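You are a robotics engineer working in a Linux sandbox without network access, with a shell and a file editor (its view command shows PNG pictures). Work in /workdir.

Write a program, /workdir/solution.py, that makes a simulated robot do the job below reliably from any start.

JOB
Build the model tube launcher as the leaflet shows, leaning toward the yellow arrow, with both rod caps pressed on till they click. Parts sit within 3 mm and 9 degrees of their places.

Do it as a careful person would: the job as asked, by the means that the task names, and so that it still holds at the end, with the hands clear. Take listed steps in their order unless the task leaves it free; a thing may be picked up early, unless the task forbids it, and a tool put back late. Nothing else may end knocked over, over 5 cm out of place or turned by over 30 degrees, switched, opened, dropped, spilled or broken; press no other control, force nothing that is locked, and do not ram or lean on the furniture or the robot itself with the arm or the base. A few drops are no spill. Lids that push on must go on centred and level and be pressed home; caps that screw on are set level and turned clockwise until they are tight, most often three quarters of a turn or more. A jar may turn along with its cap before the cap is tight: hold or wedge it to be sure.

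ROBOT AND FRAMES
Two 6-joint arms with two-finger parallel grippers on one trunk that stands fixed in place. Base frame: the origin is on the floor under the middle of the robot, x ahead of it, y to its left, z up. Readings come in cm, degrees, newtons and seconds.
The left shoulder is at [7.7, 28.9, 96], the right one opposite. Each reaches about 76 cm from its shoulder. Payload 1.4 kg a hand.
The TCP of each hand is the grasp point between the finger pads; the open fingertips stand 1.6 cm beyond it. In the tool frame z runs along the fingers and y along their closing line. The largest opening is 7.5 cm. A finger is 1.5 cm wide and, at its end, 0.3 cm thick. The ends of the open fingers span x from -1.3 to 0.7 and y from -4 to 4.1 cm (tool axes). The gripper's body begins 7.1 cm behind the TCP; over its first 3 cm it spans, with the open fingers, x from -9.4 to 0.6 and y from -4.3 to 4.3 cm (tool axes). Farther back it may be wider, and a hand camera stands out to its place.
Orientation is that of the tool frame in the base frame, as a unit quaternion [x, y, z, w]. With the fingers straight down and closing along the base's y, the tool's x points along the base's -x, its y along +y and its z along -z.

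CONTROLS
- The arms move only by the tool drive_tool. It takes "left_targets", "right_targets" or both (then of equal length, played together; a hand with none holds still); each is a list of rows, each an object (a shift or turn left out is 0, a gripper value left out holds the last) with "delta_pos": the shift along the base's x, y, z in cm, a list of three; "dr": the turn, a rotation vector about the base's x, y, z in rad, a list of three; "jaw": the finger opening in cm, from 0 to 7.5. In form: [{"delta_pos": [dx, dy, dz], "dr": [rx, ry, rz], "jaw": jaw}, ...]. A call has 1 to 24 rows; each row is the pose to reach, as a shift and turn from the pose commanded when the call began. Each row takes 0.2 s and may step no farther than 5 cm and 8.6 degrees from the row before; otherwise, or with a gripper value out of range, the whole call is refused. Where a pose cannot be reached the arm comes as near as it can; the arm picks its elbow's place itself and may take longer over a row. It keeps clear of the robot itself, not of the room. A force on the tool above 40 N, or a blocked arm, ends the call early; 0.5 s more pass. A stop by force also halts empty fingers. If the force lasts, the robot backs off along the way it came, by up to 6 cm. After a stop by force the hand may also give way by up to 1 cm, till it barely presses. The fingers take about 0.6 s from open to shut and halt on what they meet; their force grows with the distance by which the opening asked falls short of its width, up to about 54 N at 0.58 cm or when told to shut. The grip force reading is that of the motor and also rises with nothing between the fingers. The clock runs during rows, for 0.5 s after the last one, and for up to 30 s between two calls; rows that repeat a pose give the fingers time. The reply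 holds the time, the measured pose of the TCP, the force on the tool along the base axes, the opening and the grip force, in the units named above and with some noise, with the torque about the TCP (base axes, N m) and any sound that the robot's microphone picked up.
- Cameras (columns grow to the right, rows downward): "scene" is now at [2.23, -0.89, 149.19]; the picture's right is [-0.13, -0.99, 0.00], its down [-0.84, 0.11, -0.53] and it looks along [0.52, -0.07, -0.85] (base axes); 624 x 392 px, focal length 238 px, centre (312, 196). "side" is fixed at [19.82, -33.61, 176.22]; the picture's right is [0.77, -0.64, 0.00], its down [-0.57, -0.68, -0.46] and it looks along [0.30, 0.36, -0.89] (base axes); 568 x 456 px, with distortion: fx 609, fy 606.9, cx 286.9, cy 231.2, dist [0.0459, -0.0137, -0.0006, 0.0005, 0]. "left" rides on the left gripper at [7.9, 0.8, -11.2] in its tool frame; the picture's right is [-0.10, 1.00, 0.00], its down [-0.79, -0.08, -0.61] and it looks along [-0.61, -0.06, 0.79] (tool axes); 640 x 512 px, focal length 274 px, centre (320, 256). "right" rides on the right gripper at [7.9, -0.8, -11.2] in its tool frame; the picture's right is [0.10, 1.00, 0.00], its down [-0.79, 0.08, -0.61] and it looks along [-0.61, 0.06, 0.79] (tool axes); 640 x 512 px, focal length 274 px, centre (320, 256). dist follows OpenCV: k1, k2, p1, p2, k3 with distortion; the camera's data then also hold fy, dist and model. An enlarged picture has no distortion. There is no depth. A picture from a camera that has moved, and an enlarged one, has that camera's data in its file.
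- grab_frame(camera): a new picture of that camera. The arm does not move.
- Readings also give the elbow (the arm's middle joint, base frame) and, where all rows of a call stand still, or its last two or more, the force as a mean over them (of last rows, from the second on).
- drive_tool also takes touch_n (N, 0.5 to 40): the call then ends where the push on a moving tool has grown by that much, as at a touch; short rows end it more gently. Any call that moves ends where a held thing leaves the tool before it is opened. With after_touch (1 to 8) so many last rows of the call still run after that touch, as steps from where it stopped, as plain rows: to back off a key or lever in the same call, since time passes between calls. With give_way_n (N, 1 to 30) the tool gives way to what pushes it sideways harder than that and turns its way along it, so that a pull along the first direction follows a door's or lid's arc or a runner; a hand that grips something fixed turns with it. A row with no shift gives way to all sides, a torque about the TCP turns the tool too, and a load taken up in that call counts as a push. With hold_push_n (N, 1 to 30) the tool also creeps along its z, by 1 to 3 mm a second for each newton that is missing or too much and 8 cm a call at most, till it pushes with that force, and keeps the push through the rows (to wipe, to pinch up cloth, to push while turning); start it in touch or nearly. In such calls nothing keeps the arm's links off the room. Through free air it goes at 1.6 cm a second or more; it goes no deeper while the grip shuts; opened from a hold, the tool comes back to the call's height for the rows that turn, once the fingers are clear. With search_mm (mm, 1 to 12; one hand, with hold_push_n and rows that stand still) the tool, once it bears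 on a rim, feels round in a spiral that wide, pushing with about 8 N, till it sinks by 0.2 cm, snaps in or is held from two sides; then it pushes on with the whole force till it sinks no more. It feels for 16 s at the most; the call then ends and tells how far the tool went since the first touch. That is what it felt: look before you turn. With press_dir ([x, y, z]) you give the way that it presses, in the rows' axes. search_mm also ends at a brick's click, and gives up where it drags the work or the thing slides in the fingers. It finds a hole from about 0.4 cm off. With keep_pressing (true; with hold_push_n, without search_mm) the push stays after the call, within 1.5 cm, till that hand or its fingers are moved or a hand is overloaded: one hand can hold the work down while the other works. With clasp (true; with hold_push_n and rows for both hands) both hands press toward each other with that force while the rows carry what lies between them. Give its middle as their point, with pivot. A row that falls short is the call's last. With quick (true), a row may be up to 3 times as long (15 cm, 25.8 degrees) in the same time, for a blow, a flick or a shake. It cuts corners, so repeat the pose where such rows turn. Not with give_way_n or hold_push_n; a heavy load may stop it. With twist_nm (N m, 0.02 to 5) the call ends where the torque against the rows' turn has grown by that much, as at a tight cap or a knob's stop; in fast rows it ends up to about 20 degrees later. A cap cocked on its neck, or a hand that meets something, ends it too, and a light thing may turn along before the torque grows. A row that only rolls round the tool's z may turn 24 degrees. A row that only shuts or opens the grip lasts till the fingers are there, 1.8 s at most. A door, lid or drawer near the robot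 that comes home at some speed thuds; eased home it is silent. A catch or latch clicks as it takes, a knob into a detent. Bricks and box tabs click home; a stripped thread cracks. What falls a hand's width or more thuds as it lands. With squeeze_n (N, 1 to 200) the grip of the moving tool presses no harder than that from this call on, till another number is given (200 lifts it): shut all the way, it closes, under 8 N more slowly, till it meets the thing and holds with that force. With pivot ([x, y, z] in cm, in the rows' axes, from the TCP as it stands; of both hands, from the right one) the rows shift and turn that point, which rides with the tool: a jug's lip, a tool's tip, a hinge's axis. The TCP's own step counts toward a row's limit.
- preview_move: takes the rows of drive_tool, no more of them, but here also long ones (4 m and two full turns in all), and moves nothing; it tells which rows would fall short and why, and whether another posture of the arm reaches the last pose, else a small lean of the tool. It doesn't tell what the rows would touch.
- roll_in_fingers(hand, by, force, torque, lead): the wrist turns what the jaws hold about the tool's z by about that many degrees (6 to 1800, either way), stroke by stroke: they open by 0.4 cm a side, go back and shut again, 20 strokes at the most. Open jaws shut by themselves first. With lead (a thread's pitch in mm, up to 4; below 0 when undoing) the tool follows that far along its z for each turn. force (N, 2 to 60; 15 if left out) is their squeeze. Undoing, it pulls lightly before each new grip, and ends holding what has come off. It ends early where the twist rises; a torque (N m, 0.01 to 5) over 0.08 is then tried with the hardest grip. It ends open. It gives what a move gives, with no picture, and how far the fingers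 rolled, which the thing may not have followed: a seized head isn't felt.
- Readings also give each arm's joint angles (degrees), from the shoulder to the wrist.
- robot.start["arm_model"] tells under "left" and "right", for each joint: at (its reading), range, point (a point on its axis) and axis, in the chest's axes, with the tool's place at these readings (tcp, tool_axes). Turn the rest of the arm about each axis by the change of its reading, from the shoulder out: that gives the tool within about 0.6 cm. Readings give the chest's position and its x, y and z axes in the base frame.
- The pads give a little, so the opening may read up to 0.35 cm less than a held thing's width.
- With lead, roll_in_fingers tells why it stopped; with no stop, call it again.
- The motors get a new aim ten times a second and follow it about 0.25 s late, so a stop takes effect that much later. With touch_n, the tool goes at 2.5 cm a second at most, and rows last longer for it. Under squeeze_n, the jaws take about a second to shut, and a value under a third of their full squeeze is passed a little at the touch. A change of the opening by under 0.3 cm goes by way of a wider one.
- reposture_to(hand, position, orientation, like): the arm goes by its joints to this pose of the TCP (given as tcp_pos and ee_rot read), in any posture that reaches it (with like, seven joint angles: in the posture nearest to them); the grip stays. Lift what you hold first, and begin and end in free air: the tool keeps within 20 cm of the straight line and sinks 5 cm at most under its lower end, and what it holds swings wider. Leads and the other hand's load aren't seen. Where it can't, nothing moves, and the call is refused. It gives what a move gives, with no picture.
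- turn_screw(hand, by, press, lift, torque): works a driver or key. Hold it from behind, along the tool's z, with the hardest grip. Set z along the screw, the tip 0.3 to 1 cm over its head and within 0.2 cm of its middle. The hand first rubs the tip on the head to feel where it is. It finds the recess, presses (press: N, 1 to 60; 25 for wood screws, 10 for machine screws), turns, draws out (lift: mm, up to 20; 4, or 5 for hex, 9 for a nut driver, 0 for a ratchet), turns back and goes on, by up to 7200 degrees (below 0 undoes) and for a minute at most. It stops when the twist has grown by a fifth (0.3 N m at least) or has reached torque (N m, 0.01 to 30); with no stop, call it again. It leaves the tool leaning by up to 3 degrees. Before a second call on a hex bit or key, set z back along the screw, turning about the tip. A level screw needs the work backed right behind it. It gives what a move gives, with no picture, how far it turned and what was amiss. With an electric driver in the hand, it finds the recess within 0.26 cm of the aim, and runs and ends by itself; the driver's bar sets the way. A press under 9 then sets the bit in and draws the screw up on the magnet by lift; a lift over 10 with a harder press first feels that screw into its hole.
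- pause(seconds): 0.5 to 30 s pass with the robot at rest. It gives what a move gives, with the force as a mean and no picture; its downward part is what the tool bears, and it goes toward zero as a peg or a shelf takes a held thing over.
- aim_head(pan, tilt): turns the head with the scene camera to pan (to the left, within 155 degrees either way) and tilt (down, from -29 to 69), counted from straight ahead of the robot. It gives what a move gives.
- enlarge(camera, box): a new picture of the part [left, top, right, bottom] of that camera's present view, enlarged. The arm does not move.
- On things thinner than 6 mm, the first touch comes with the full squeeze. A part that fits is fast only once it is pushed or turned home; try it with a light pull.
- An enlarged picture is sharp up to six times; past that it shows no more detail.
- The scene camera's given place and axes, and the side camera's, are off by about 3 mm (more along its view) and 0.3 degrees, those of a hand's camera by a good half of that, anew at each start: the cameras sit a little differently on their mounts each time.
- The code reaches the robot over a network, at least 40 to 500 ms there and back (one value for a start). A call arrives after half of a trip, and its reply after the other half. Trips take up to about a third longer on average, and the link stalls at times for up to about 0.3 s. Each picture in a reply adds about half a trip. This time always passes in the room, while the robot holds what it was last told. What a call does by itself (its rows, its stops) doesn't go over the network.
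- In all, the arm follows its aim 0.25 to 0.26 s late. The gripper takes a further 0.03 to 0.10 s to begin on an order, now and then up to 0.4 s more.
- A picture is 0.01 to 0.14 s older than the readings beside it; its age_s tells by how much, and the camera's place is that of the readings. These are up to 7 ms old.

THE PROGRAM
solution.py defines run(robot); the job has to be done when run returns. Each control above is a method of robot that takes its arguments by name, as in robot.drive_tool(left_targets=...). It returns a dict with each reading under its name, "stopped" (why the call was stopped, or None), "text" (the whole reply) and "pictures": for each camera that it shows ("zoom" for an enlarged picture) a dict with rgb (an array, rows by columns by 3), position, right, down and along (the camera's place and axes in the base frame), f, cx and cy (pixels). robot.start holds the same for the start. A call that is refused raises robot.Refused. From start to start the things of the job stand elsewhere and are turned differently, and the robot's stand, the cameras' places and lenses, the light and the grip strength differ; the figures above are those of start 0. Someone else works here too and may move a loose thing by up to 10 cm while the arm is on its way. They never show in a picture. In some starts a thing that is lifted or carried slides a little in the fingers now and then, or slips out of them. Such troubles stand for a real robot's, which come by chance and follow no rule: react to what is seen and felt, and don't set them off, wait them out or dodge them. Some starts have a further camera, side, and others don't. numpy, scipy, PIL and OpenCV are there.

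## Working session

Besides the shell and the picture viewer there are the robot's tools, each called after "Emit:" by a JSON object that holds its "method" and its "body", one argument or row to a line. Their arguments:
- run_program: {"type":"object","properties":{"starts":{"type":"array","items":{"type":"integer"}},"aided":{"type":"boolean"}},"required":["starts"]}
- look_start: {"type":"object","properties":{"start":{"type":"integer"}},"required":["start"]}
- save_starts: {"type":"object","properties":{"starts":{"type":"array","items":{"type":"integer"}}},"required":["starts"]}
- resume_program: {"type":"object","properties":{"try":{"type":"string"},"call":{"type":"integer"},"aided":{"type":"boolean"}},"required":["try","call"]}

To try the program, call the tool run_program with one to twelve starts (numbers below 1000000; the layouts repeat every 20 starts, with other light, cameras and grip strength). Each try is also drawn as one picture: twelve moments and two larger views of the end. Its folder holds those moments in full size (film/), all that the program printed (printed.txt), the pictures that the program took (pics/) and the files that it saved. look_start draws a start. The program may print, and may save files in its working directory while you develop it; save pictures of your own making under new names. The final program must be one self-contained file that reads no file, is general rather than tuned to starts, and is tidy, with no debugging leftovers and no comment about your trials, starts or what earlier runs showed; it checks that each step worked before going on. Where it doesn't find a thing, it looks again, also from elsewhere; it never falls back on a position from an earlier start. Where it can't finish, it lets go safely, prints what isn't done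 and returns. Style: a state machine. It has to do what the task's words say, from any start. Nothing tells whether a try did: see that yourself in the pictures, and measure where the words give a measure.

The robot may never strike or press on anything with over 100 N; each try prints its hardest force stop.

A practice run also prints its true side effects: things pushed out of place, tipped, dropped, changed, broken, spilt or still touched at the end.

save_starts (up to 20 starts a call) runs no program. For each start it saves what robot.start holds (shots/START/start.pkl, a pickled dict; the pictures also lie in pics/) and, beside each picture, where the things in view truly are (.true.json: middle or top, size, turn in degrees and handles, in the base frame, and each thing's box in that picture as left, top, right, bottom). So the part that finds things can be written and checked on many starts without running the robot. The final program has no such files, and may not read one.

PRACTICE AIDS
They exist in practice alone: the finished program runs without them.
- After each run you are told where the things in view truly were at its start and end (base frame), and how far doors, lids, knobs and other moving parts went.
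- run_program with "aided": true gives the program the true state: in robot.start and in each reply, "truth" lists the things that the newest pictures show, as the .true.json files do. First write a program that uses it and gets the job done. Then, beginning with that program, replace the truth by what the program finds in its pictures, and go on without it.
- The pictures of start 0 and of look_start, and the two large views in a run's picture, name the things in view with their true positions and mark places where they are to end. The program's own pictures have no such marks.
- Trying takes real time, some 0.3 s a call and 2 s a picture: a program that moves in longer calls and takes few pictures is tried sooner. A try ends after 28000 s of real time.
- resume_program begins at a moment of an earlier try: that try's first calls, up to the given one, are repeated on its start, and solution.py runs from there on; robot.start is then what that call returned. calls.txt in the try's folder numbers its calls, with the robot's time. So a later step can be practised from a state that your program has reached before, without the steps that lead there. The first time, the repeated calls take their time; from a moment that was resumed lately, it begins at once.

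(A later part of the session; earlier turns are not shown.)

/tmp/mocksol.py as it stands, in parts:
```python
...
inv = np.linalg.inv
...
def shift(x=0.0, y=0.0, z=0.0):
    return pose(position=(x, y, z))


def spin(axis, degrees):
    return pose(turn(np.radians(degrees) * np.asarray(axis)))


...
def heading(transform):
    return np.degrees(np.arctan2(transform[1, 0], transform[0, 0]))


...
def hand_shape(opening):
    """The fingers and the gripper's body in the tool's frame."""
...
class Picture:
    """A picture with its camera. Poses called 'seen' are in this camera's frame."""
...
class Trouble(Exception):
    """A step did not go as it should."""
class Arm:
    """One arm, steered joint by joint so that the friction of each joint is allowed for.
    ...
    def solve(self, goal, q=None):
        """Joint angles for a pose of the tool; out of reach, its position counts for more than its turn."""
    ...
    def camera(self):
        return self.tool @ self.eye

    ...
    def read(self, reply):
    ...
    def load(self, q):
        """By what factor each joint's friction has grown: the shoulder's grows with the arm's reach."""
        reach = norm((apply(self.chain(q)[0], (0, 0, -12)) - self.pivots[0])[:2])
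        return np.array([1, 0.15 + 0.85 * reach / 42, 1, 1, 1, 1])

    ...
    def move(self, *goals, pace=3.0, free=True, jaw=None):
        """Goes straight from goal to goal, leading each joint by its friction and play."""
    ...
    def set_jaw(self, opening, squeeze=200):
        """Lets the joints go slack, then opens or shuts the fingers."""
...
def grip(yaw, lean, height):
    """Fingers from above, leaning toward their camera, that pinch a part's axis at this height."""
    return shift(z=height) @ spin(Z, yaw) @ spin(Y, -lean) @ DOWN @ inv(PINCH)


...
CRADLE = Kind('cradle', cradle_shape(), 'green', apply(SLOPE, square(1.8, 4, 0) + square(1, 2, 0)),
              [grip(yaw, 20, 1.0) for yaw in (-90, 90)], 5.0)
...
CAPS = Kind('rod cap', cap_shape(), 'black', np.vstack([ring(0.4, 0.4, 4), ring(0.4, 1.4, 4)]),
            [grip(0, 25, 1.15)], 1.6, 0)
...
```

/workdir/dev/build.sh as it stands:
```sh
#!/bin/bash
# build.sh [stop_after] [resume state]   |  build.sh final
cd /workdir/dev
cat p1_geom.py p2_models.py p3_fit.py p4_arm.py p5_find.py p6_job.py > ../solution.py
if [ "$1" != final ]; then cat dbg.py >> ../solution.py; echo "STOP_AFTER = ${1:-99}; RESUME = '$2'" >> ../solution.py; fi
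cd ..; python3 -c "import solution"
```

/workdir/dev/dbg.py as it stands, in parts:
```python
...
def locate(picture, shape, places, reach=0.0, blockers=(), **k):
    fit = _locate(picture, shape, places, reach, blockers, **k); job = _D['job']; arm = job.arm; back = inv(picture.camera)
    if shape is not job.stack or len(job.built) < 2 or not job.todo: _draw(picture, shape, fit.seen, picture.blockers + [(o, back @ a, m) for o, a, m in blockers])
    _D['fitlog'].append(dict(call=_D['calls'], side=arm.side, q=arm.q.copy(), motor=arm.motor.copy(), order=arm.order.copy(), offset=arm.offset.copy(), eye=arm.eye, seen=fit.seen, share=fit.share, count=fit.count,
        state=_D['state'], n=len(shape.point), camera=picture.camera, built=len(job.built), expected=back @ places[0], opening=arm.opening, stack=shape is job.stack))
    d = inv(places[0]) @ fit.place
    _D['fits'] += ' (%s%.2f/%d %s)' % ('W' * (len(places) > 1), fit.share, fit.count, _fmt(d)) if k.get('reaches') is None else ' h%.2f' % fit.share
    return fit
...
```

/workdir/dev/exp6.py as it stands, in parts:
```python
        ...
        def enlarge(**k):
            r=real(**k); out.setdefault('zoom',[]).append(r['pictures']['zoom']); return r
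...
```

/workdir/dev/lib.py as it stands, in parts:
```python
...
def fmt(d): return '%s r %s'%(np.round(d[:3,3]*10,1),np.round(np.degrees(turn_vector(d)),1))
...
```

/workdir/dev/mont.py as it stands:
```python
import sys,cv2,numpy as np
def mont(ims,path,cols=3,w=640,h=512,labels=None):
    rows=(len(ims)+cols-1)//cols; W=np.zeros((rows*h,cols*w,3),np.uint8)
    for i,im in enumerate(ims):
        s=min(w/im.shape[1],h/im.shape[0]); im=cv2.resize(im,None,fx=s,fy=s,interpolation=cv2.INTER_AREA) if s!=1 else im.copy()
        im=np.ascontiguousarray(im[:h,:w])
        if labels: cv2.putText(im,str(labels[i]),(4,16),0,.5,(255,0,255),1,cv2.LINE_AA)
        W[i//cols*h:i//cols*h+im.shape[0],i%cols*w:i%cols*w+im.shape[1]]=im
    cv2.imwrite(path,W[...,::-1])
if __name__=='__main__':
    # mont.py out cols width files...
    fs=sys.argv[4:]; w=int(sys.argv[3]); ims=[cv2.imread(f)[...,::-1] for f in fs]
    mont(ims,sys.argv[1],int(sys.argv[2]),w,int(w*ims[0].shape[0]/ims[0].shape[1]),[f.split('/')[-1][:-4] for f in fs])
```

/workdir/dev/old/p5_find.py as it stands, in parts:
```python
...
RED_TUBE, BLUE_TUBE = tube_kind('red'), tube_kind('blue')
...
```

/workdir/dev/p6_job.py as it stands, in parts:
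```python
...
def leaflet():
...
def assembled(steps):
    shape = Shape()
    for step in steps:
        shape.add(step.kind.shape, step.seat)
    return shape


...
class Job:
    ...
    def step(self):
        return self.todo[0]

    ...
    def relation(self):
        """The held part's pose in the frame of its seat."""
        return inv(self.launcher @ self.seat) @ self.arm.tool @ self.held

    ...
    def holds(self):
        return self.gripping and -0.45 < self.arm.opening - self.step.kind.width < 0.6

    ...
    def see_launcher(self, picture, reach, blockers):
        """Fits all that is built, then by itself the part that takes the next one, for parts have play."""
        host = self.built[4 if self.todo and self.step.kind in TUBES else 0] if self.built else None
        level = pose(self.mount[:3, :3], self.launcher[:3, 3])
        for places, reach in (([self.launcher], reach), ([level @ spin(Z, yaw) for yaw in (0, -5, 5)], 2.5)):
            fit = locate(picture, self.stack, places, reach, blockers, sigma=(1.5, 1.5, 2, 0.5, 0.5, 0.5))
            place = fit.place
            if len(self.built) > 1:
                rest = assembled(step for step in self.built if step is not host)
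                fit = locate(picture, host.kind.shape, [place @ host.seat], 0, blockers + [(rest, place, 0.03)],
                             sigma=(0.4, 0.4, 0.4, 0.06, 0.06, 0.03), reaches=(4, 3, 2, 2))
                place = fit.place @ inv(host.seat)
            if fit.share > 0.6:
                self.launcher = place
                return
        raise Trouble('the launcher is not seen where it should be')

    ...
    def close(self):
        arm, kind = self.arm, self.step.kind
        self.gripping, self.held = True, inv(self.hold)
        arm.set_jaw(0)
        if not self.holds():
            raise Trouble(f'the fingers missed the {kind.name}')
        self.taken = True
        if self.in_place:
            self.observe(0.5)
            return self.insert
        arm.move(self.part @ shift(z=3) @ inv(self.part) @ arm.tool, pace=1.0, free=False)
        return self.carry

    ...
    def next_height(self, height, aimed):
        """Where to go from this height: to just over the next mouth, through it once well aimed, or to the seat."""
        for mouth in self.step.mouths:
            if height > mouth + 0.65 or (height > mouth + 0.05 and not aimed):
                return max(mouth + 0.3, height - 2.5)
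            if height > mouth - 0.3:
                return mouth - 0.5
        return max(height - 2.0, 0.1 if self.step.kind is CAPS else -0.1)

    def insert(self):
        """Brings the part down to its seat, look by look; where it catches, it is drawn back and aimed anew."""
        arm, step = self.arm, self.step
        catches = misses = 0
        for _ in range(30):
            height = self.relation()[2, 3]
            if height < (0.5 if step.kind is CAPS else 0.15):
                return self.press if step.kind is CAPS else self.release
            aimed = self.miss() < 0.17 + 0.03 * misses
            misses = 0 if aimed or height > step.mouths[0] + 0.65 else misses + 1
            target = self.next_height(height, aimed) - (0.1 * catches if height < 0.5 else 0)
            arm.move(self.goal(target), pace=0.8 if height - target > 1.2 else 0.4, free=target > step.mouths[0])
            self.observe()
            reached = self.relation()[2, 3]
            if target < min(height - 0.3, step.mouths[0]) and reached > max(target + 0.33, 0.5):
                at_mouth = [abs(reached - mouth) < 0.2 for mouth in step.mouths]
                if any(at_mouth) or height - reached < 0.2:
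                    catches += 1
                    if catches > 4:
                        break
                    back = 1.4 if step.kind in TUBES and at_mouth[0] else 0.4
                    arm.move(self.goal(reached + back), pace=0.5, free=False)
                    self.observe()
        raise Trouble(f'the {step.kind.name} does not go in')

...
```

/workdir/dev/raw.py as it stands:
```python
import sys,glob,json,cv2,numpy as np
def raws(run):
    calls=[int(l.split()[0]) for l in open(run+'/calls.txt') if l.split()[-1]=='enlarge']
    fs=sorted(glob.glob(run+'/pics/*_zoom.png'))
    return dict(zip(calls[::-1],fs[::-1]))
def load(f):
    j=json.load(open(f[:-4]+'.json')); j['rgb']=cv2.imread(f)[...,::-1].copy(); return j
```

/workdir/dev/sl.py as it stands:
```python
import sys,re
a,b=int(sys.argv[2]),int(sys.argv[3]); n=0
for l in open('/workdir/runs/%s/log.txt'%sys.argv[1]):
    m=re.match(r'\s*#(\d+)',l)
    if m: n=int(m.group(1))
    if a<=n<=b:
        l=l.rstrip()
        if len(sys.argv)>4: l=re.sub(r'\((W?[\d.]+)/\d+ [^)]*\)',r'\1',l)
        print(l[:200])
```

```bash
cd /workdir/dev; cat > t_lean.py <<'E'
from lib import *
import types
for s in (27,28,29,30,31,32,33,34,35,36,37,39):
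    S=pickle.load(open(f'/workdir/runs/019_start{s}/state018.pkl','rb'))
    rb=types.SimpleNamespace(start=S['start']); a=Arm(rb,'left'); vars(a).update(S['arms'][0]); part=S['loose']['cradle'][0]
    a.low=a.low.copy(); a.low[2]=0
    kind=CRADLE; hold=sorted(kind.grips,key=lambda h:(part@h)[1,0])[0]
    edge = inv(part) @ shift(*part[:3, 3]) @ shift(x=-kind.width / 2)
    out=[]
    for lean in (0,5,10,15):
        g=edge @ spin(Y, -lean) @ inv(edge) @ hold
        out.append([round(a.solve(part@shift(z=z)@g,np.array([0, 35, 80, 45, 90, 0.0]))[2]) for z in (0,4)])
    print(s,part[:3,3],round(heading(part)),a.pivots[0],out)
print(S['start']['arm_model']['left'])
E
python3 t_lean.py
```

```text
27 [59.85 21.96 74.95] 0 [ 6.01 30.   91.91] [[1, 26], [24, 15], [49, 44], [63, 60]]
28 [60.94 22.04 74.97] 0 [ 6.01 30.02 91.9 ] [[1, 27], [14, 9], [45, 39], [60, 56]]
29 [60.67 22.29 75.57] 0 [ 6.01 29.99 91.9 ] [[25, 21], [7, 3], [40, 33], [57, 53]]
30 [59.86 22.53 74.53] 0 [ 6.01 30.02 91.9 ] [[10, 5], [38, 30], [55, 51], [68, 64]]
31 [60.84 21.72 74.16] 0 [ 6.01 30.01 91.92] [[2, 27], [14, 9], [46, 41], [61, 57]]
32 [60.13 21.74 75.17] 0 [ 6.   30.02 91.91] [[2, 25], [19, 16], [48, 43], [62, 59]]
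33 [60.29 22.18 75.3 ] 0 [ 6.02 30.02 91.91] [[28, 23], [9, 5], [33, 22], [53, 49]]
34 [60.13 21.25 75.27] 0 [ 6.01 29.99 91.9 ] [[26, 22], [8, 4], [40, 33], [57, 53]]
35 [59.91 22.4  75.22] 0 [ 6.   30.01 91.89] [[25, 21], [6, 15], [31, 16], [52, 48]]
36 [60.08 21.93 74.8 ] 0 [ 6.02 29.99 91.89] [[6, 14], [23, 17], [49, 44], [63, 59]]
37 [60.62 21.74 74.96] 0 [ 6.02 30.02 91.91] [[2, 25], [14, 8], [47, 42], [61, 58]]
39 [60.32 21.38 75.2 ] 0 [ 6.03 30.01 91.91] [[6, 5], [39, 31], [56, 52], [68, 65]]
{'at': [42.96, 14.31, 0.0, 90.71, 74.52, 90.46, 42.28], 'range': [[-148.0, 173.0], [-88.0, 118.0], [0.0, 0.0], [2.0, 175.0], [-88.0, 88.0], [2.0, 178.0], [-118.0, 118.0]], 'point': [[6.0, 30.0, -4.09], [7.46, 28.64, 0.0], [7.46, 28.64, 0.0], [12.24, 24.19, 25.58], [30.69, 7.0, 25.03], [33.63, 4.27, 17.66], [30.78, 6.96, 14.1]], 'axis': [[0.0, 0.0, -1.0], [0.6815, 0.7318, 0.0], [0.0, 0.0, 0.0], [0.6815, 0.7318, 0.0], [0.6815, 0.7318, 0.0], [0.7318, -0.6815, 0.0081], [-0.0114, -0.0003, 0.9999]], 'slides': [False, False, False, False, False, False, False], 'tcp': [26.52, 7.02, 0.95], 'tool_axes': [[-0.9999, 0.0119, -0.0114], [0.0119, 0.9999, 0.0005], [0.0114, 0.0003, -0.9999]]}
```

```bash
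cd /workdir/dev; mkdir -p old/v19; cp p?_*.py dbg.py old/v19/; python3 - <<'E'
s=open('p6_job.py').read()
def rep(a,b):
    global s
    assert s.count(a)==1,a
    s=s.replace(a,b)
rep("""        return max(height - 2.0, 0.1 if self.step.kind is CAPS else -0.1)
""","""        return max(height - 2.0, 0.1 if self.step.kind.round else 0.0)
""")
rep("""        catches = misses = 0
        for _ in range(30):
            height = self.relation()[2, 3]
            if height < (0.5 if step.kind is CAPS else 0.15):
                return""","""        catches = misses = 0
        for _ in range(30):
            height = self.relation()[2, 3]
            if height < 0.45:
                return""")
rep("""            target = self.next_height(height, aimed) - (0.1 * catches if height < 0.5 else 0)
""","""            target = self.next_height(height, aimed)
""")
rep("reached > max(target + 0.33, 0.5):","reached > max(target + 0.33, 0.45):")
rep("""        for places, reach in (([self.launcher], reach), ([level @ spin(Z, yaw) for yaw in (0, -5, 5)], 2.5)):
""","""        anywhere = [level @ spin(Z, yaw) for yaw in (0, -5, 5)]
        for places, reach in (([self.launcher], reach), ([self.launcher], 0), (anywhere, 2.5)):
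""")
rep("""        arm.set_jaw(0)
        if not self.holds():
            raise Trouble(f'the fingers missed""","""        if not np.allclose(self.grip[2], self.hold[2]):
            arm.set_jaw(0, 12)
        arm.set_jaw(0)
        if not self.holds():
            raise Trouble(f'the fingers missed""")
open('p6_job.py','w').write(s)
E
./build.sh 1; cat > t_see.py <<'E'
from lib import *
run='019_start36'
F=pickle.load(open(f'/workdir/runs/{run}/fits.pkl','rb')); R=raws('/workdir/runs/'+run); steps=leaflet()
for c in (282,289):
    f=[x for x in F if x['call']==c]; b=f[0]['built']; pic=Picture(load(R[c])); pic.camera=f[0]['camera']; pic.blockers=[(hand_shape(f[0]['opening']),inv(f[0]['eye']),.12)]
    L=pic.camera@f[1]['expected']; bl=[(RED_TUBE.shape,pic.camera@f[0]['seen'],.08)]; st=assembled(steps[:b]); host=steps[4]; rest=assembled(s for s in steps[:b] if s is not host)
    for reach in (.5,0):
        fit=locate(pic,st,[L],reach,bl,sigma=(1.5, 1.5, 2, 0.5, 0.5, 0.5))
        h=locate(pic, host.kind.shape, [fit.place @ host.seat], 0, bl + [(rest, fit.place, 0.03)],sigma=(0.4, 0.4, 0.4, 0.06, 0.06, 0.03), reaches=(4, 3, 2, 2))
        print(c,reach,fit.share,fit.count,fmt(inv(L)@fit.place),h.share)
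    h=locate(pic, host.kind.shape, [L @ host.seat], 0.5, bl + [(rest, L, 0.03)],sigma=(1.5, 1.5, 2, 0.5, 0.5, 0.5)); print('host alone',h.share,fmt(inv(L@host.seat)@h.place))
E
python3 t_see.py
```

```text
282 0.5 0.4744842562432139 437 [4.5 0.4 1.4] r [ 0.1 -1.8  1.3] 0.453125
282 0 0.4813979706877114 427 [-1.1 -0.3 -0.1] r [0.1 1.5 0.7] 0.8091286307053942
host alone 0.9246861924686193 [ 1.5 -0.1 -0.6] r [1.  3.  1.4]
289 0.5 0.5305010893246187 487 [4.4 1.8 1.3] r [ 0.5 -2.   0.9] 0.43846153846153846
289 0 0.5005714285714286 438 [-0.2  1.2 -0.2] r [0.2 0.7 0.3] 0.43023255813953487
host alone 0.9208333333333333 [ 1.2  1.2 -0.6] r [1.1 3.1 0.8]
```

Emit:
{"method": "run_program", "body": {
  "starts": [27,29,32,33,37]
}}

```text
start 27: the program ran to its end; ended at 106 s after 39 calls; force stops 0; side effects: none; picture: runs/020_start27/film.png
truly, at the start (base frame, cm): launcher cradle middle [59.6, 22.0, 78.4], turned -90.0 degrees; breech plate middle [51.9, 22.0, 75.5], turned -90.0 degrees; spacer middle [44.0, -10.0, 76.1], turned -90.0 degrees; spacer middle [44.0, -15.5, 76.1], turned -90.0 degrees; guide plate middle [43.1, 22.0, 75.3], turned -90.0 degrees; red launch tube middle [58.0, -12.0, 80.3], turned -90.0 degrees; blue launch tube middle [58.0, -21.6, 80.3], turned -90.0 degrees; red launch tube middle [58.0, -16.8, 80.3], turned -90.0 degrees; blue launch tube middle [52.0, -16.8, 80.3], turned -90.0 degrees; red launch tube middle [52.0, -12.0, 80.3], turned -90.0 degrees; blue launch tube middle [52.0, -21.6, 80.3], turned -90.0 degrees; rod cap middle [44.0, -21.0, 75.6], turned -90.0 degrees; rod cap middle [44.0, -26.5, 75.6], turned -90.0 degrees; launcher mount middle [48.5, 3.0, 77.7], turned -90.0 degrees; teal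 t-shirt middle [44.8, -40.5, 76.2], its own corners (two of the hem, then the upper outer ends) [[49.9, -38.2, 74.3], [44.4, -41.1, 74.2], [41.6, -34.3, 74.1], [49.2, -52.0, 74.1]], the middle of its top edge [40.3, -44.0, 74.2], 22% lying open; launcher board middle [51.5, 3.0, 75.5], turned -90.0 degrees
truly, at the end (base frame, cm): launcher cradle middle [47.7, 3.0, 82.9], turned -90.0 degrees; breech plate middle [51.9, 22.0, 75.5], turned -90.0 degrees; spacer middle [44.0, -10.0, 76.1], turned -90.0 degrees; spacer middle [44.0, -15.5, 76.1], turned -90.0 degrees; guide plate middle [43.1, 22.0, 75.3], turned -90.0 degrees; red launch tube middle [58.0, -12.0, 80.3], turned -90.0 degrees; blue launch tube middle [58.0, -21.6, 80.3], turned -90.0 degrees; red launch tube middle [58.0, -16.8, 80.3], turned -90.0 degrees; blue launch tube middle [52.0, -16.8, 80.3], turned -90.0 degrees; red launch tube middle [52.0, -12.0, 80.3], turned -90.0 degrees; blue launch tube middle [52.0, -21.6, 80.3], turned -90.0 degrees; rod cap middle [44.0, -21.0, 75.6], turned -90.0 degrees; rod cap middle [44.0, -26.5, 75.6], turned -90.0 degrees; launcher mount middle [48.5, 3.0, 77.7], turned -90.0 degrees; launcher board middle [51.5, 3.0, 75.5], turned -90.0 degrees; teal t-shirt middle [44.8, -40.5, 76.2], its own corners (two of the hem, then the upper outer ends) [[49.9, -38.2, 74.3], [44.4, -41.1, 74.2], [41.6, -34.3, 74.1], [49.2, -52.0, 74.1]], the middle of its top edge [40.3, -44.0, 74.2], 22% lying open

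start 29: the program ran to its end; ended at 104 s after 39 calls; force stops 0; side effects: none; picture: runs/020_start29/film.png
truly, at the start (base frame, cm): launcher cradle middle [59.6, 22.0, 78.4], turned -90.0 degrees; breech plate middle [51.9, 22.0, 75.5], turned -90.0 degrees; spacer middle [44.0, -10.0, 76.1], turned -90.0 degrees; spacer middle [44.0, -15.5, 76.1], turned -90.0 degrees; guide plate middle [43.1, 22.0, 75.3], turned -90.0 degrees; red launch tube middle [58.0, -12.0, 80.3], turned -90.0 degrees; blue launch tube middle [58.0, -21.6, 80.3], turned -90.0 degrees; red launch tube middle [58.0, -16.8, 80.3], turned -90.0 degrees; blue launch tube middle [52.0, -16.8, 80.3], turned -90.0 degrees; red launch tube middle [52.0, -12.0, 80.3], turned -90.0 degrees; blue launch tube middle [52.0, -21.6, 80.3], turned -90.0 degrees; rod cap middle [44.0, -21.0, 75.6], turned -90.0 degrees; rod cap middle [44.0, -26.5, 75.6], turned -90.0 degrees; teal t-shirt middle [44.8, -40.5, 76.2], its own corners (two of the hem, then the upper outer ends) [[49.9, -38.2, 74.3], [44.4, -41.1, 74.2], [41.6, -34.3, 74.1], [49.2, -52.0, 74.1]], the middle of its top edge [40.3, -44.0, 74.2], 22% lying open; launcher mount middle [48.5, 3.0, 77.7], turned -90.0 degrees; launcher board middle [51.5, 3.0, 75.5], turned -90.0 degrees
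truly, at the end (base frame, cm): launcher cradle middle [47.7, 3.0, 82.9], turned -90.0 degrees; breech plate middle [51.9, 22.0, 75.5], turned -90.0 degrees; spacer middle [44.0, -10.0, 76.1], turned -90.0 degrees; spacer middle [44.0, -15.5, 76.1], turned -90.0 degrees; guide plate middle [43.1, 22.0, 75.3], turned -90.0 degrees; red launch tube middle [58.0, -12.0, 80.3], turned -90.0 degrees; blue launch tube middle [58.0, -21.6, 80.3], turned -90.0 degrees; red launch tube middle [58.0, -16.8, 80.3], turned -90.0 degrees; blue launch tube middle [52.0, -16.8, 80.3], turned -90.0 degrees; red launch tube middle [52.0, -12.0, 80.3], turned -90.0 degrees; blue launch tube middle [52.0, -21.6, 80.3], turned -90.0 degrees; rod cap middle [44.0, -21.0, 75.6], turned -90.0 degrees; rod cap middle [44.0, -26.5, 75.6], turned -90.0 degrees; launcher mount middle [48.5, 3.0, 77.7], turned -90.0 degrees; launcher board middle [51.5, 3.0, 75.5], turned -90.0 degrees; teal t-shirt middle [44.8, -40.5, 76.2], its own corners (two of the hem, then the upper outer ends) [[49.9, -38.2, 74.3], [44.4, -41.1, 74.2], [41.6, -34.3, 74.1], [49.2, -52.0, 74.1]], the middle of its top edge [40.3, -44.0, 74.2], 22% lying open

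start 32: the program ran to its end; ended at 99 s after 39 calls; force stops 0; side effects: none; picture: runs/020_start32/film.png
truly, at the start (base frame, cm): launcher cradle middle [59.6, 22.0, 78.4], turned -90.0 degrees; breech plate middle [51.9, 22.0, 75.5], turned -90.0 degrees; spacer middle [44.0, -10.0, 76.1], turned -90.0 degrees; spacer middle [44.0, -15.5, 76.1], turned -90.0 degrees; guide plate middle [43.1, 22.0, 75.3], turned -90.0 degrees; red launch tube middle [58.0, -12.0, 80.3], turned -90.0 degrees; blue launch tube middle [58.0, -21.6, 80.3], turned -90.0 degrees; red launch tube middle [58.0, -16.8, 80.3], turned -90.0 degrees; blue launch tube middle [52.0, -16.8, 80.3], turned -90.0 degrees; red launch tube middle [52.0, -12.0, 80.3], turned -90.0 degrees; blue launch tube middle [52.0, -21.6, 80.3], turned -90.0 degrees; rod cap middle [44.0, -21.0, 75.6], turned -90.0 degrees; rod cap middle [44.0, -26.5, 75.6], turned -90.0 degrees; launcher mount middle [48.5, 3.0, 77.7], turned -90.0 degrees; teal t-shirt middle [44.8, -40.5, 76.2], its own corners (two of the hem, then the upper outer ends) [[49.9, -38.2, 74.3], [44.4, -41.1, 74.2], [41.6, -34.3, 74.1], [49.2, -52.0, 74.1]], the middle of its top edge [40.3, -44.0, 74.2], 22% lying open; launcher board middle [51.5, 3.0, 75.5], turned -90.0 degrees
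truly, at the end (base frame, cm): launcher cradle middle [47.7, 3.0, 82.9], turned -90.0 degrees; breech plate middle [51.9, 22.0, 75.5], turned -90.0 degrees; spacer middle [44.0, -10.0, 76.1], turned -90.0 degrees; spacer middle [44.0, -15.5, 76.1], turned -90.0 degrees; guide plate middle [43.1, 22.0, 75.3], turned -90.0 degrees; red launch tube middle [58.0, -12.0, 80.3], turned -90.0 degrees; blue launch tube middle [58.0, -21.6, 80.3], turned -90.0 degrees; red launch tube middle [58.0, -16.8, 80.3], turned -90.0 degrees; blue launch tube middle [52.0, -16.8, 80.3], turned -90.0 degrees; red launch tube middle [52.0, -12.0, 80.3], turned -90.0 degrees; blue launch tube middle [52.0, -21.6, 80.3], turned -90.0 degrees; rod cap middle [44.0, -21.0, 75.6], turned -90.0 degrees; rod cap middle [44.0, -26.5, 75.6], turned -90.0 degrees; launcher mount middle [48.5, 3.0, 77.7], turned -90.0 degrees; launcher board middle [51.5, 3.0, 75.5], turned -90.0 degrees; teal t-shirt middle [44.8, -40.5, 76.2], its own corners (two of the hem, then the upper outer ends) [[49.9, -38.2, 74.3], [44.4, -41.1, 74.2], [41.6, -34.3, 74.1], [49.2, -52.0, 74.1]], the middle of its top edge [40.3, -44.0, 74.2], 22% lying open

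start 33: the program ran to its end; ended at 95 s after 39 calls; force stops 0; side effects: none; picture: runs/020_start33/film.png
truly, at the start (base frame, cm): launcher cradle middle [59.6, 22.0, 78.4], turned -90.0 degrees; breech plate middle [51.9, 22.0, 75.5], turned -90.0 degrees; spacer middle [44.0, -10.0, 76.1], turned -90.0 degrees; spacer middle [44.0, -15.5, 76.1], turned -90.0 degrees; guide plate middle [43.1, 22.0, 75.3], turned -90.0 degrees; red launch tube middle [58.0, -12.0, 80.3], turned -90.0 degrees; blue launch tube middle [58.0, -21.6, 80.3], turned -90.0 degrees; red launch tube middle [58.0, -16.8, 80.3], turned -90.0 degrees; blue launch tube middle [52.0, -16.8, 80.3], turned -90.0 degrees; red launch tube middle [52.0, -12.0, 80.3], turned -90.0 degrees; blue launch tube middle [52.0, -21.6, 80.3], turned -90.0 degrees; rod cap middle [44.0, -21.0, 75.6], turned -90.0 degrees; rod cap middle [44.0, -26.5, 75.6], turned -90.0 degrees; teal t-shirt middle [44.8, -40.5, 76.2], its own corners (two of the hem, then the upper outer ends) [[49.9, -38.2, 74.3], [44.4, -41.1, 74.2], [41.6, -34.3, 74.1], [49.2, -52.0, 74.1]], the middle of its top edge [40.3, -44.0, 74.2], 22% lying open; launcher mount middle [48.5, 3.0, 77.7], turned -90.0 degrees; launcher board middle [51.5, 3.0, 75.5], turned -90.0 degrees
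truly, at the end (base frame, cm): launcher cradle middle [47.7, 3.0, 82.9], turned -90.0 degrees; breech plate middle [51.9, 22.0, 75.5], turned -90.0 degrees; spacer middle [44.0, -10.0, 76.1], turned -90.0 degrees; spacer middle [44.0, -15.5, 76.1], turned -90.0 degrees; guide plate middle [43.1, 22.0, 75.3], turned -90.0 degrees; red launch tube middle [58.0, -12.0, 80.3], turned -90.0 degrees; blue launch tube middle [58.0, -21.6, 80.3], turned -90.0 degrees; red launch tube middle [58.0, -16.8, 80.3], turned -90.0 degrees; blue launch tube middle [52.0, -16.8, 80.3], turned -90.0 degrees; red launch tube middle [52.0, -12.0, 80.3], turned -90.0 degrees; blue launch tube middle [52.0, -21.6, 80.3], turned -90.0 degrees; rod cap middle [44.0, -21.0, 75.6], turned -90.0 degrees; rod cap middle [44.0, -26.5, 75.6], turned -90.0 degrees; launcher mount middle [48.5, 3.0, 77.7], turned -90.0 degrees; launcher board middle [51.5, 3.0, 75.5], turned -90.0 degrees; teal t-shirt middle [44.8, -40.5, 76.2], its own corners (two of the hem, then the upper outer ends) [[49.9, -38.2, 74.3], [44.4, -41.1, 74.2], [41.6, -34.3, 74.1], [49.2, -52.0, 74.1]], the middle of its top edge [40.3, -44.0, 74.2], 22% lying open

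start 37: the program ran to its end; ended at 99 s after 39 calls; force stops 0; side effects: none; picture: runs/020_start37/film.png
truly, at the start (base frame, cm): launcher cradle middle [59.6, 22.0, 78.4], turned -90.0 degrees; breech plate middle [51.9, 22.0, 75.5], turned -90.0 degrees; spacer middle [44.0, -10.0, 76.1], turned -90.0 degrees; spacer middle [44.0, -15.5, 76.1], turned -90.0 degrees; guide plate middle [43.1, 22.0, 75.3], turned -90.0 degrees; red launch tube middle [58.0, -12.0, 80.3], turned -90.0 degrees; blue launch tube middle [58.0, -21.6, 80.3], turned -90.0 degrees; red launch tube middle [58.0, -16.8, 80.3], turned -90.0 degrees; blue launch tube middle [52.0, -16.8, 80.3], turned -90.0 degrees; red launch tube middle [52.0, -12.0, 80.3], turned -90.0 degrees; blue launch tube middle [52.0, -21.6, 80.3], turned -90.0 degrees; rod cap middle [44.0, -21.0, 75.6], turned -90.0 degrees; rod cap middle [44.0, -26.5, 75.6], turned -90.0 degrees; teal t-shirt middle [44.8, -40.5, 76.2], its own corners (two of the hem, then the upper outer ends) [[49.9, -38.2, 74.3], [44.4, -41.1, 74.2], [41.6, -34.3, 74.1], [49.2, -52.0, 74.1]], the middle of its top edge [40.3, -44.0, 74.2], 22% lying open; launcher mount middle [48.5, 3.0, 77.7], turned -90.0 degrees; launcher board middle [51.5, 3.0, 75.5], turned -90.0 degrees
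truly, at the end (base frame, cm): launcher cradle middle [47.6, 3.0, 82.9], turned -90.0 degrees; breech plate middle [51.9, 22.0, 75.5], turned -90.0 degrees; spacer middle [44.0, -10.0, 76.1], turned -90.0 degrees; spacer middle [44.0, -15.5, 76.1], turned -90.0 degrees; guide plate middle [43.1, 22.0, 75.3], turned -90.0 degrees; red launch tube middle [58.0, -12.0, 80.3], turned -90.0 degrees; blue launch tube middle [58.0, -21.6, 80.3], turned -90.0 degrees; red launch tube middle [58.0, -16.8, 80.3], turned -90.0 degrees; blue launch tube middle [52.0, -16.8, 80.3], turned -90.0 degrees; red launch tube middle [52.0, -12.0, 80.3], turned -90.0 degrees; blue launch tube middle [52.0, -21.6, 80.3], turned -90.0 degrees; rod cap middle [44.0, -21.0, 75.6], turned -90.0 degrees; rod cap middle [44.0, -26.5, 75.6], turned -90.0 degrees; launcher mount middle [48.5, 3.0, 77.7], turned -90.0 degrees; launcher board middle [51.5, 3.0, 75.5], turned -90.0 degrees; teal t-shirt middle [44.8, -40.5, 76.2], its own corners (two of the hem, then the upper outer ends) [[49.9, -38.2, 74.3], [44.4, -41.1, 74.2], [41.6, -34.3, 74.1], [49.2, -52.0, 74.1]], the middle of its top edge [40.3, -44.0, 74.2], 22% lying open
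```

```bash
cd /workdir; for s in 27 29 32 33 37; do python3 dev/sl.py 020_start$s 23 30 | grep -v carry| cut -c1-110; done; python3 - <<'E'
import pickle,numpy as np
np.set_printoptions(precision=2,suppress=True,linewidth=170)
for s in (37,29):
  for e in pickle.load(open(f'/workdir/runs/020_start{s}/log.pkl','rb')):
    if 23<e['call']<28: r=e['r']; print(e['call'],e['state'],e['rows'],e['motor'],e['order']-e['motor'],r['left_tcp_pos'],r['left_ft_force'],r['left_opening'])
E
```

```text
  #23 see -4.7 2.7 -9.8 r -0.4 -0.1 0.0  (0.98/313 -0.2 1.2 -0.2 r 0.1 0.0 0.0)
  #30 obs -1.6 1.1 28.6 r 0.4 1.0 -0.9  (0.96/283 -0.2 0.7 -8.2 r -0.1 0.6 -0.9) (1.00/136 0.8 -0.3 0.5 r -0.4
  #23 see -2.0 2.5 -6.6 r 0 0.2 0.1  (0.97/310 -0.4 -0.3 0.5 r -0.1 0.0 0)
  #30 obs -0.6 1.1 29.6 r 0.6 2.6 -0.6  (0.96/287 -0.8 -0.1 -7.8 r -0.2 2.1 -0.6) (0.97/142 0.1 -1.5 0.6 r -0.
  #23 see -2.6 1.9 -8.7 r 0 0.1 -0.1  (0.99/313 0.1 -0.1 0.0 r 0 0.0 0.0)
  #30 obs -0.1 -1.1 30.9 r -0.2 1.5 -1.5  (0.97/287 -0.6 -0.5 -8.0 r -0.2 1.4 -1.4) (1.00/133 -0.9 0.2 0.0 r 0
  #23 see -2.9 3.0 -10.1 r -0.2 -0.2 -0.2  (0.98/317 0.1 -0.1 -0.2 r 0.1 0.0 -0.1)
  #30 obs 0.1 2.1 29.5 r 0.2 2.2 -1.0  (0.93/281 -0.7 -0.2 -8.0 r 0.1 2.2 -1.4) (0.96/137 -1.1 -0.8 0.5 r -0.1
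  #23 see -2.5 2.4 -8.8 r 0.1 0 -0.2  (0.98/312 -0.1 0.1 0 r 0 0.0 0.0)
  #30 obs -0.7 1.1 30.5 r 0.3 2.6 -0.9  (0.96/285 -1.0 -0.4 -7.6 r 0.0 2.6 -1.1) (1.00/137 -0.3 -1.7 0.2 r -0.
24 approach cradle 5 [  6.56  62.6   57.11  47.2   70.82 -83.23] [ 0.62  1.74  1.02 -1.63  1.07 -0.02] [60.24, 22.42, 77.2] [0.3, 0.6, 1.0] 7.0
25 close cradle 3 [  6.47  62.42  57.23  47.01  70.72 -83.21] [ 0.1  -0.17 -0.3  -0.01  0.09 -0.02] [60.32, 22.47, 77.32] [-0.2, 0.2, 0.3] 5.38
26 close cradle 3 [  6.42  62.03  57.22  47.32  70.65 -83.09] [ 0.05  0.04 -0.17 -0.51  0.07 -0.12] [60.32, 22.49, 77.66] [1.1, -0.8, 4.0] 5.12
27 close cradle 8 [  6.32  59.3   55.14  51.95  70.64 -83.09] [ 0.11 -2.03 -1.81  1.37  0.01 -0.  ] [60.26, 22.59, 80.83] [-0.6, 0.3, -1.9] 4.98
24 approach cradle 5 [  6.16  65.16  52.12  51.63  69.73 -86.52] [-0.09  1.17  1.83 -2.35 -1.14  0.78] [60.44, 22.45, 77.07] [1.4, 0.2, 3.5] 7.0
25 close cradle 3 [  6.22  65.11  52.02  51.52  69.8  -86.51] [-0.06 -0.31 -0.07 -0.09 -0.08 -0.  ] [60.56, 22.4, 77.17] [-0.1, -0.6, -0.2] 5.38
26 close cradle 3 [  6.35  64.88  51.81  52.11  69.81 -86.32] [-0.12 -0.13  0.04 -0.79 -0.02 -0.19] [60.46, 22.29, 77.44] [0.3, 0.2, 2.6] 5.15
27 close cradle 8 [  6.33  62.76  49.08  57.39  69.83 -86.36] [ 0.02 -2.51 -1.3   0.76 -0.03  0.05] [60.25, 22.34, 80.39] [0.5, 0.7, -1.8] 4.97
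```

```bash
cd /workdir; cat > solution.py <<'E'
import numpy as np, cv2
def run(robot):
    s=robot.start
    p=robot.grab_frame(camera='scene')['pictures']['scene']
    t=np.array(s['left_tcp_pos'])-p['position']
    u=p['cx']+p['f']*(t@p['right'])/(t@p['along']); v=p['cy']+p['f']*(t@p['down'])/(t@p['along'])
    z=robot.enlarge(camera='scene',box=[u-40,v-25,u+40,v+25])['pictures']['zoom']
    cv2.imwrite('held.png',np.asarray(z['rgb'])[...,::-1])
E
```

```text
(no output)
```

Emit:
{"method": "resume_program", "body": {
  "try": "020_start37",
  "call": 29
}}

```text
start 37: the program ran to its end; ended at 86 s after 2 calls; force stops 0; side effects: tl cradle is still touched; tl cradle does not stay where it was left; picture: runs/021_start37/film.png
truly, at the start (base frame, cm): launcher cradle middle [59.6, 22.0, 78.4], turned -90.0 degrees; breech plate middle [51.9, 22.0, 75.5], turned -90.0 degrees; spacer middle [44.0, -10.0, 76.1], turned -90.0 degrees; spacer middle [44.0, -15.5, 76.1], turned -90.0 degrees; guide plate middle [43.1, 22.0, 75.3], turned -90.0 degrees; red launch tube middle [58.0, -12.0, 80.3], turned -90.0 degrees; blue launch tube middle [58.0, -21.6, 80.3], turned -90.0 degrees; red launch tube middle [58.0, -16.8, 80.3], turned -90.0 degrees; blue launch tube middle [52.0, -16.8, 80.3], turned -90.0 degrees; red launch tube middle [52.0, -12.0, 80.3], turned -90.0 degrees; blue launch tube middle [52.0, -21.6, 80.3], turned -90.0 degrees; rod cap middle [44.0, -21.0, 75.6], turned -90.0 degrees; rod cap middle [44.0, -26.5, 75.6], turned -90.0 degrees; teal t-shirt middle [44.8, -40.5, 76.2], its own corners (two of the hem, then the upper outer ends) [[49.9, -38.2, 74.3], [44.4, -41.1, 74.2], [41.6, -34.3, 74.1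], [49.2, -52.0, 74.1]], the middle of its top edge [40.3, -44.0, 74.2], 22% lying open; launcher mount middle [48.5, 3.0, 77.7], turned -90.0 degrees; launcher board middle [51.5, 3.0, 75.5], turned -90.0 degrees
truly, at the end (base frame, cm): launcher cradle middle [47.7, 3.1, 85.9], turned -91.0 degrees; breech plate middle [51.9, 22.0, 75.5], turned -90.0 degrees; spacer middle [44.0, -10.0, 76.1], turned -90.0 degrees; spacer middle [44.0, -15.5, 76.1], turned -90.0 degrees; guide plate middle [43.1, 22.0, 75.3], turned -90.0 degrees; red launch tube middle [58.0, -12.0, 80.3], turned -90.0 degrees; blue launch tube middle [58.0, -21.6, 80.3], turned -90.0 degrees; red launch tube middle [58.0, -16.8, 80.3], turned -90.0 degrees; blue launch tube middle [52.0, -16.8, 80.3], turned -90.0 degrees; red launch tube middle [52.0, -12.0, 80.3], turned -90.0 degrees; blue launch tube middle [52.0, -21.6, 80.3], turned -90.0 degrees; rod cap middle [44.0, -21.0, 75.6], turned -90.0 degrees; rod cap middle [44.0, -26.5, 75.6], turned -90.0 degrees; launcher mount middle [48.5, 3.0, 77.7], turned -90.0 degrees; launcher board middle [51.5, 3.0, 75.5], turned -90.0 degrees; teal t-shirt middle [44.8, -40.5, 76.2], its own corners (two of the hem, then the upper outer ends) [[49.9, -38.2, 74.3], [44.4, -41.1, 74.2], [41.6, -34.3, 74.1], [49.2, -52.0, 74.1]], the middle of its top edge [40.3, -44.0, 74.2], 22% lying open
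```

View /workdir/runs/021_start37/held.png

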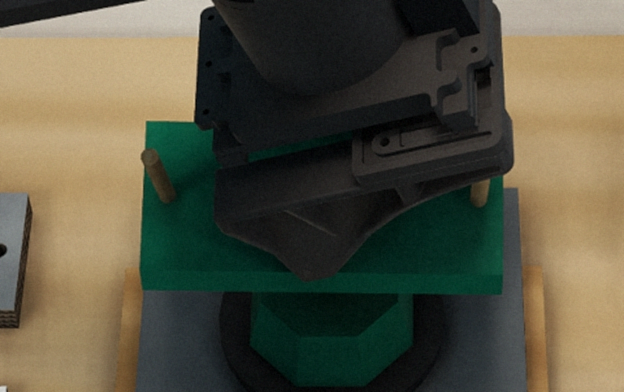

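```bash
cd /workdir/dev; python3 - <<'E'
s=open('p6_job.py').read()
def rep(a,b):
    global s
    assert s.count(a)==1,a
    s=s.replace(a,b)
rep("""            arm.set_jaw(0, 12)
""","""            arm.set_jaw(0)
            arm.set_jaw(arm.opening + 0.32)
            arm.move(self.part @ shift(z=-0.15) @ self.grip, pace=0.5, free=False)
""")
open('p6_job.py','w').write(s)
E
./build.sh 1
```

```text
(no output)
```

Emit:
{"method": "run_program", "body": {
  "starts": [27,29,37]
}}

```text
start 27: the program ran to its end; ended at 113 s after 43 calls; force stops 0; side effects: none; picture: runs/022_start27/film.png
truly, at the start (base frame, cm): launcher cradle middle [59.6, 22.0, 78.4], turned -90.0 degrees; breech plate middle [51.9, 22.0, 75.5], turned -90.0 degrees; spacer middle [44.0, -10.0, 76.1], turned -90.0 degrees; spacer middle [44.0, -15.5, 76.1], turned -90.0 degrees; guide plate middle [43.1, 22.0, 75.3], turned -90.0 degrees; red launch tube middle [58.0, -12.0, 80.3], turned -90.0 degrees; blue launch tube middle [58.0, -21.6, 80.3], turned -90.0 degrees; red launch tube middle [58.0, -16.8, 80.3], turned -90.0 degrees; blue launch tube middle [52.0, -16.8, 80.3], turned -90.0 degrees; red launch tube middle [52.0, -12.0, 80.3], turned -90.0 degrees; blue launch tube middle [52.0, -21.6, 80.3], turned -90.0 degrees; rod cap middle [44.0, -21.0, 75.6], turned -90.0 degrees; rod cap middle [44.0, -26.5, 75.6], turned -90.0 degrees; launcher mount middle [48.5, 3.0, 77.7], turned -90.0 degrees; teal t-shirt middle [44.8, -40.5, 76.2], its own corners (two of the hem, then the upper outer ends) [[49.9, -38.2, 74.3], [44.4, -41.1, 74.2], [41.6, -34.3, 74.1], [49.2, -52.0, 74.1]], the middle of its top edge [40.3, -44.0, 74.2], 22% lying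 open; launcher board middle [51.5, 3.0, 75.5], turned -90.0 degrees
truly, at the end (base frame, cm): launcher cradle middle [47.6, 3.0, 82.9], turned -90.0 degrees; breech plate middle [51.9, 22.0, 75.5], turned -90.0 degrees; spacer middle [44.0, -10.0, 76.1], turned -90.0 degrees; spacer middle [44.0, -15.5, 76.1], turned -90.0 degrees; guide plate middle [43.1, 22.0, 75.3], turned -90.0 degrees; red launch tube middle [58.0, -12.0, 80.3], turned -90.0 degrees; blue launch tube middle [58.0, -21.6, 80.3], turned -90.0 degrees; red launch tube middle [58.0, -16.8, 80.3], turned -90.0 degrees; blue launch tube middle [52.0, -16.8, 80.3], turned -90.0 degrees; red launch tube middle [52.0, -12.0, 80.3], turned -90.0 degrees; blue launch tube middle [52.0, -21.6, 80.3], turned -90.0 degrees; rod cap middle [44.0, -21.0, 75.6], turned -90.0 degrees; rod cap middle [44.0, -26.5, 75.6], turned -90.0 degrees; launcher mount middle [48.5, 3.0, 77.7], turned -90.0 degrees; launcher board middle [51.5, 3.0, 75.5], turned -90.0 degrees; teal t-shirt middle [44.8, -40.5, 76.2], its own corners (two of the hem, then the upper outer ends) [[49.9, -38.2, 74.3], [44.4, -41.1, 74.2], [41.6, -34.3, 74.1], [49.2, -52.0, 74.1]], the middle of its top edge [40.3, -44.0, 74.2], 22% lying open

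start 29: the program ran to its end; ended at 180 s after 74 calls; force stops 0; side effects: none; picture: runs/022_start29/film.png
truly, at the start (base frame, cm): launcher cradle middle [59.6, 22.0, 78.4], turned -90.0 degrees; breech plate middle [51.9, 22.0, 75.5], turned -90.0 degrees; spacer middle [44.0, -10.0, 76.1], turned -90.0 degrees; spacer middle [44.0, -15.5, 76.1], turned -90.0 degrees; guide plate middle [43.1, 22.0, 75.3], turned -90.0 degrees; red launch tube middle [58.0, -12.0, 80.3], turned -90.0 degrees; blue launch tube middle [58.0, -21.6, 80.3], turned -90.0 degrees; red launch tube middle [58.0, -16.8, 80.3], turned -90.0 degrees; blue launch tube middle [52.0, -16.8, 80.3], turned -90.0 degrees; red launch tube middle [52.0, -12.0, 80.3], turned -90.0 degrees; blue launch tube middle [52.0, -21.6, 80.3], turned -90.0 degrees; rod cap middle [44.0, -21.0, 75.6], turned -90.0 degrees; rod cap middle [44.0, -26.5, 75.6], turned -90.0 degrees; teal t-shirt middle [44.8, -40.5, 76.2], its own corners (two of the hem, then the upper outer ends) [[49.9, -38.2, 74.3], [44.4, -41.1, 74.2], [41.6, -34.3, 74.1], [49.2, -52.0, 74.1]], the middle of its top edge [40.3, -44.0, 74.2], 22% lying open; launcher mount middle [48.5, 3.0, 77.7], turned -90.0 degrees; launcher board middle [51.5, 3.0, 75.5], turned -90.0 degrees
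truly, at the end (base frame, cm): launcher cradle middle [47.7, 3.0, 82.9], turned -90.0 degrees; breech plate middle [51.9, 22.0, 75.5], turned -90.0 degrees; spacer middle [44.0, -10.0, 76.1], turned -90.0 degrees; spacer middle [44.0, -15.5, 76.1], turned -90.0 degrees; guide plate middle [43.1, 22.0, 75.3], turned -90.0 degrees; red launch tube middle [58.0, -12.0, 80.3], turned -90.0 degrees; blue launch tube middle [58.0, -21.6, 80.3], turned -90.0 degrees; red launch tube middle [58.0, -16.8, 80.3], turned -90.0 degrees; blue launch tube middle [52.0, -16.8, 80.3], turned -90.0 degrees; red launch tube middle [52.0, -12.0, 80.3], turned -90.0 degrees; blue launch tube middle [52.0, -21.6, 80.3], turned -90.0 degrees; rod cap middle [44.0, -21.0, 75.6], turned -90.0 degrees; rod cap middle [44.0, -26.5, 75.6], turned -90.0 degrees; launcher mount middle [48.5, 3.0, 77.7], turned -90.0 degrees; launcher board middle [51.5, 3.0, 75.5], turned -90.0 degrees; teal t-shirt middle [44.8, -40.5, 76.2], its own corners (two of the hem, then the upper outer ends) [[49.9, -38.2, 74.3], [44.4, -41.1, 74.2], [41.6, -34.3, 74.1], [49.2, -52.0, 74.1]], the middle of its top edge [40.3, -44.0, 74.2], 22% lying open
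Trouble: the left arm stopped: stopped in row 8 (left hand): the held thing left the tool; the commanded pose is now the
Trouble: the cradle is not in its place

start 37: the program ran to its end; ended at 106 s after 41 calls; force stops 0; side effects: none; picture: runs/022_start37/film.png
truly, at the start (base frame, cm): launcher cradle middle [59.6, 22.0, 78.4], turned -90.0 degrees; breech plate middle [51.9, 22.0, 75.5], turned -90.0 degrees; spacer middle [44.0, -10.0, 76.1], turned -90.0 degrees; spacer middle [44.0, -15.5, 76.1], turned -90.0 degrees; guide plate middle [43.1, 22.0, 75.3], turned -90.0 degrees; red launch tube middle [58.0, -12.0, 80.3], turned -90.0 degrees; blue launch tube middle [58.0, -21.6, 80.3], turned -90.0 degrees; red launch tube middle [58.0, -16.8, 80.3], turned -90.0 degrees; blue launch tube middle [52.0, -16.8, 80.3], turned -90.0 degrees; red launch tube middle [52.0, -12.0, 80.3], turned -90.0 degrees; blue launch tube middle [52.0, -21.6, 80.3], turned -90.0 degrees; rod cap middle [44.0, -21.0, 75.6], turned -90.0 degrees; rod cap middle [44.0, -26.5, 75.6], turned -90.0 degrees; teal t-shirt middle [44.8, -40.5, 76.2], its own corners (two of the hem, then the upper outer ends) [[49.9, -38.2, 74.3], [44.4, -41.1, 74.2], [41.6, -34.3, 74.1], [49.2, -52.0, 74.1]], the middle of its top edge [40.3, -44.0, 74.2], 22% lying open; launcher mount middle [48.5, 3.0, 77.7], turned -90.0 degrees; launcher board middle [51.5, 3.0, 75.5], turned -90.0 degrees
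truly, at the end (base frame, cm): launcher cradle middle [47.6, 3.0, 82.9], turned -90.0 degrees; breech plate middle [51.9, 22.0, 75.5], turned -90.0 degrees; spacer middle [44.0, -10.0, 76.1], turned -90.0 degrees; spacer middle [44.0, -15.5, 76.1], turned -90.0 degrees; guide plate middle [43.1, 22.0, 75.3], turned -90.0 degrees; red launch tube middle [58.0, -12.0, 80.3], turned -90.0 degrees; blue launch tube middle [58.0, -21.6, 80.3], turned -90.0 degrees; red launch tube middle [58.0, -16.8, 80.3], turned -90.0 degrees; blue launch tube middle [52.0, -16.8, 80.3], turned -90.0 degrees; red launch tube middle [52.0, -12.0, 80.3], turned -90.0 degrees; blue launch tube middle [52.0, -21.6, 80.3], turned -90.0 degrees; rod cap middle [44.0, -21.0, 75.6], turned -90.0 degrees; rod cap middle [44.0, -26.5, 75.6], turned -90.0 degrees; launcher mount middle [48.5, 3.0, 77.7], turned -90.0 degrees; launcher board middle [51.5, 3.0, 75.5], turned -90.0 degrees; teal t-shirt middle [44.8, -40.5, 76.2], its own corners (two of the hem, then the upper outer ends) [[49.9, -38.2, 74.3], [44.4, -41.1, 74.2], [41.6, -34.3, 74.1], [49.2, -52.0, 74.1]], the middle of its top edge [40.3, -44.0, 74.2], 22% lying open
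```

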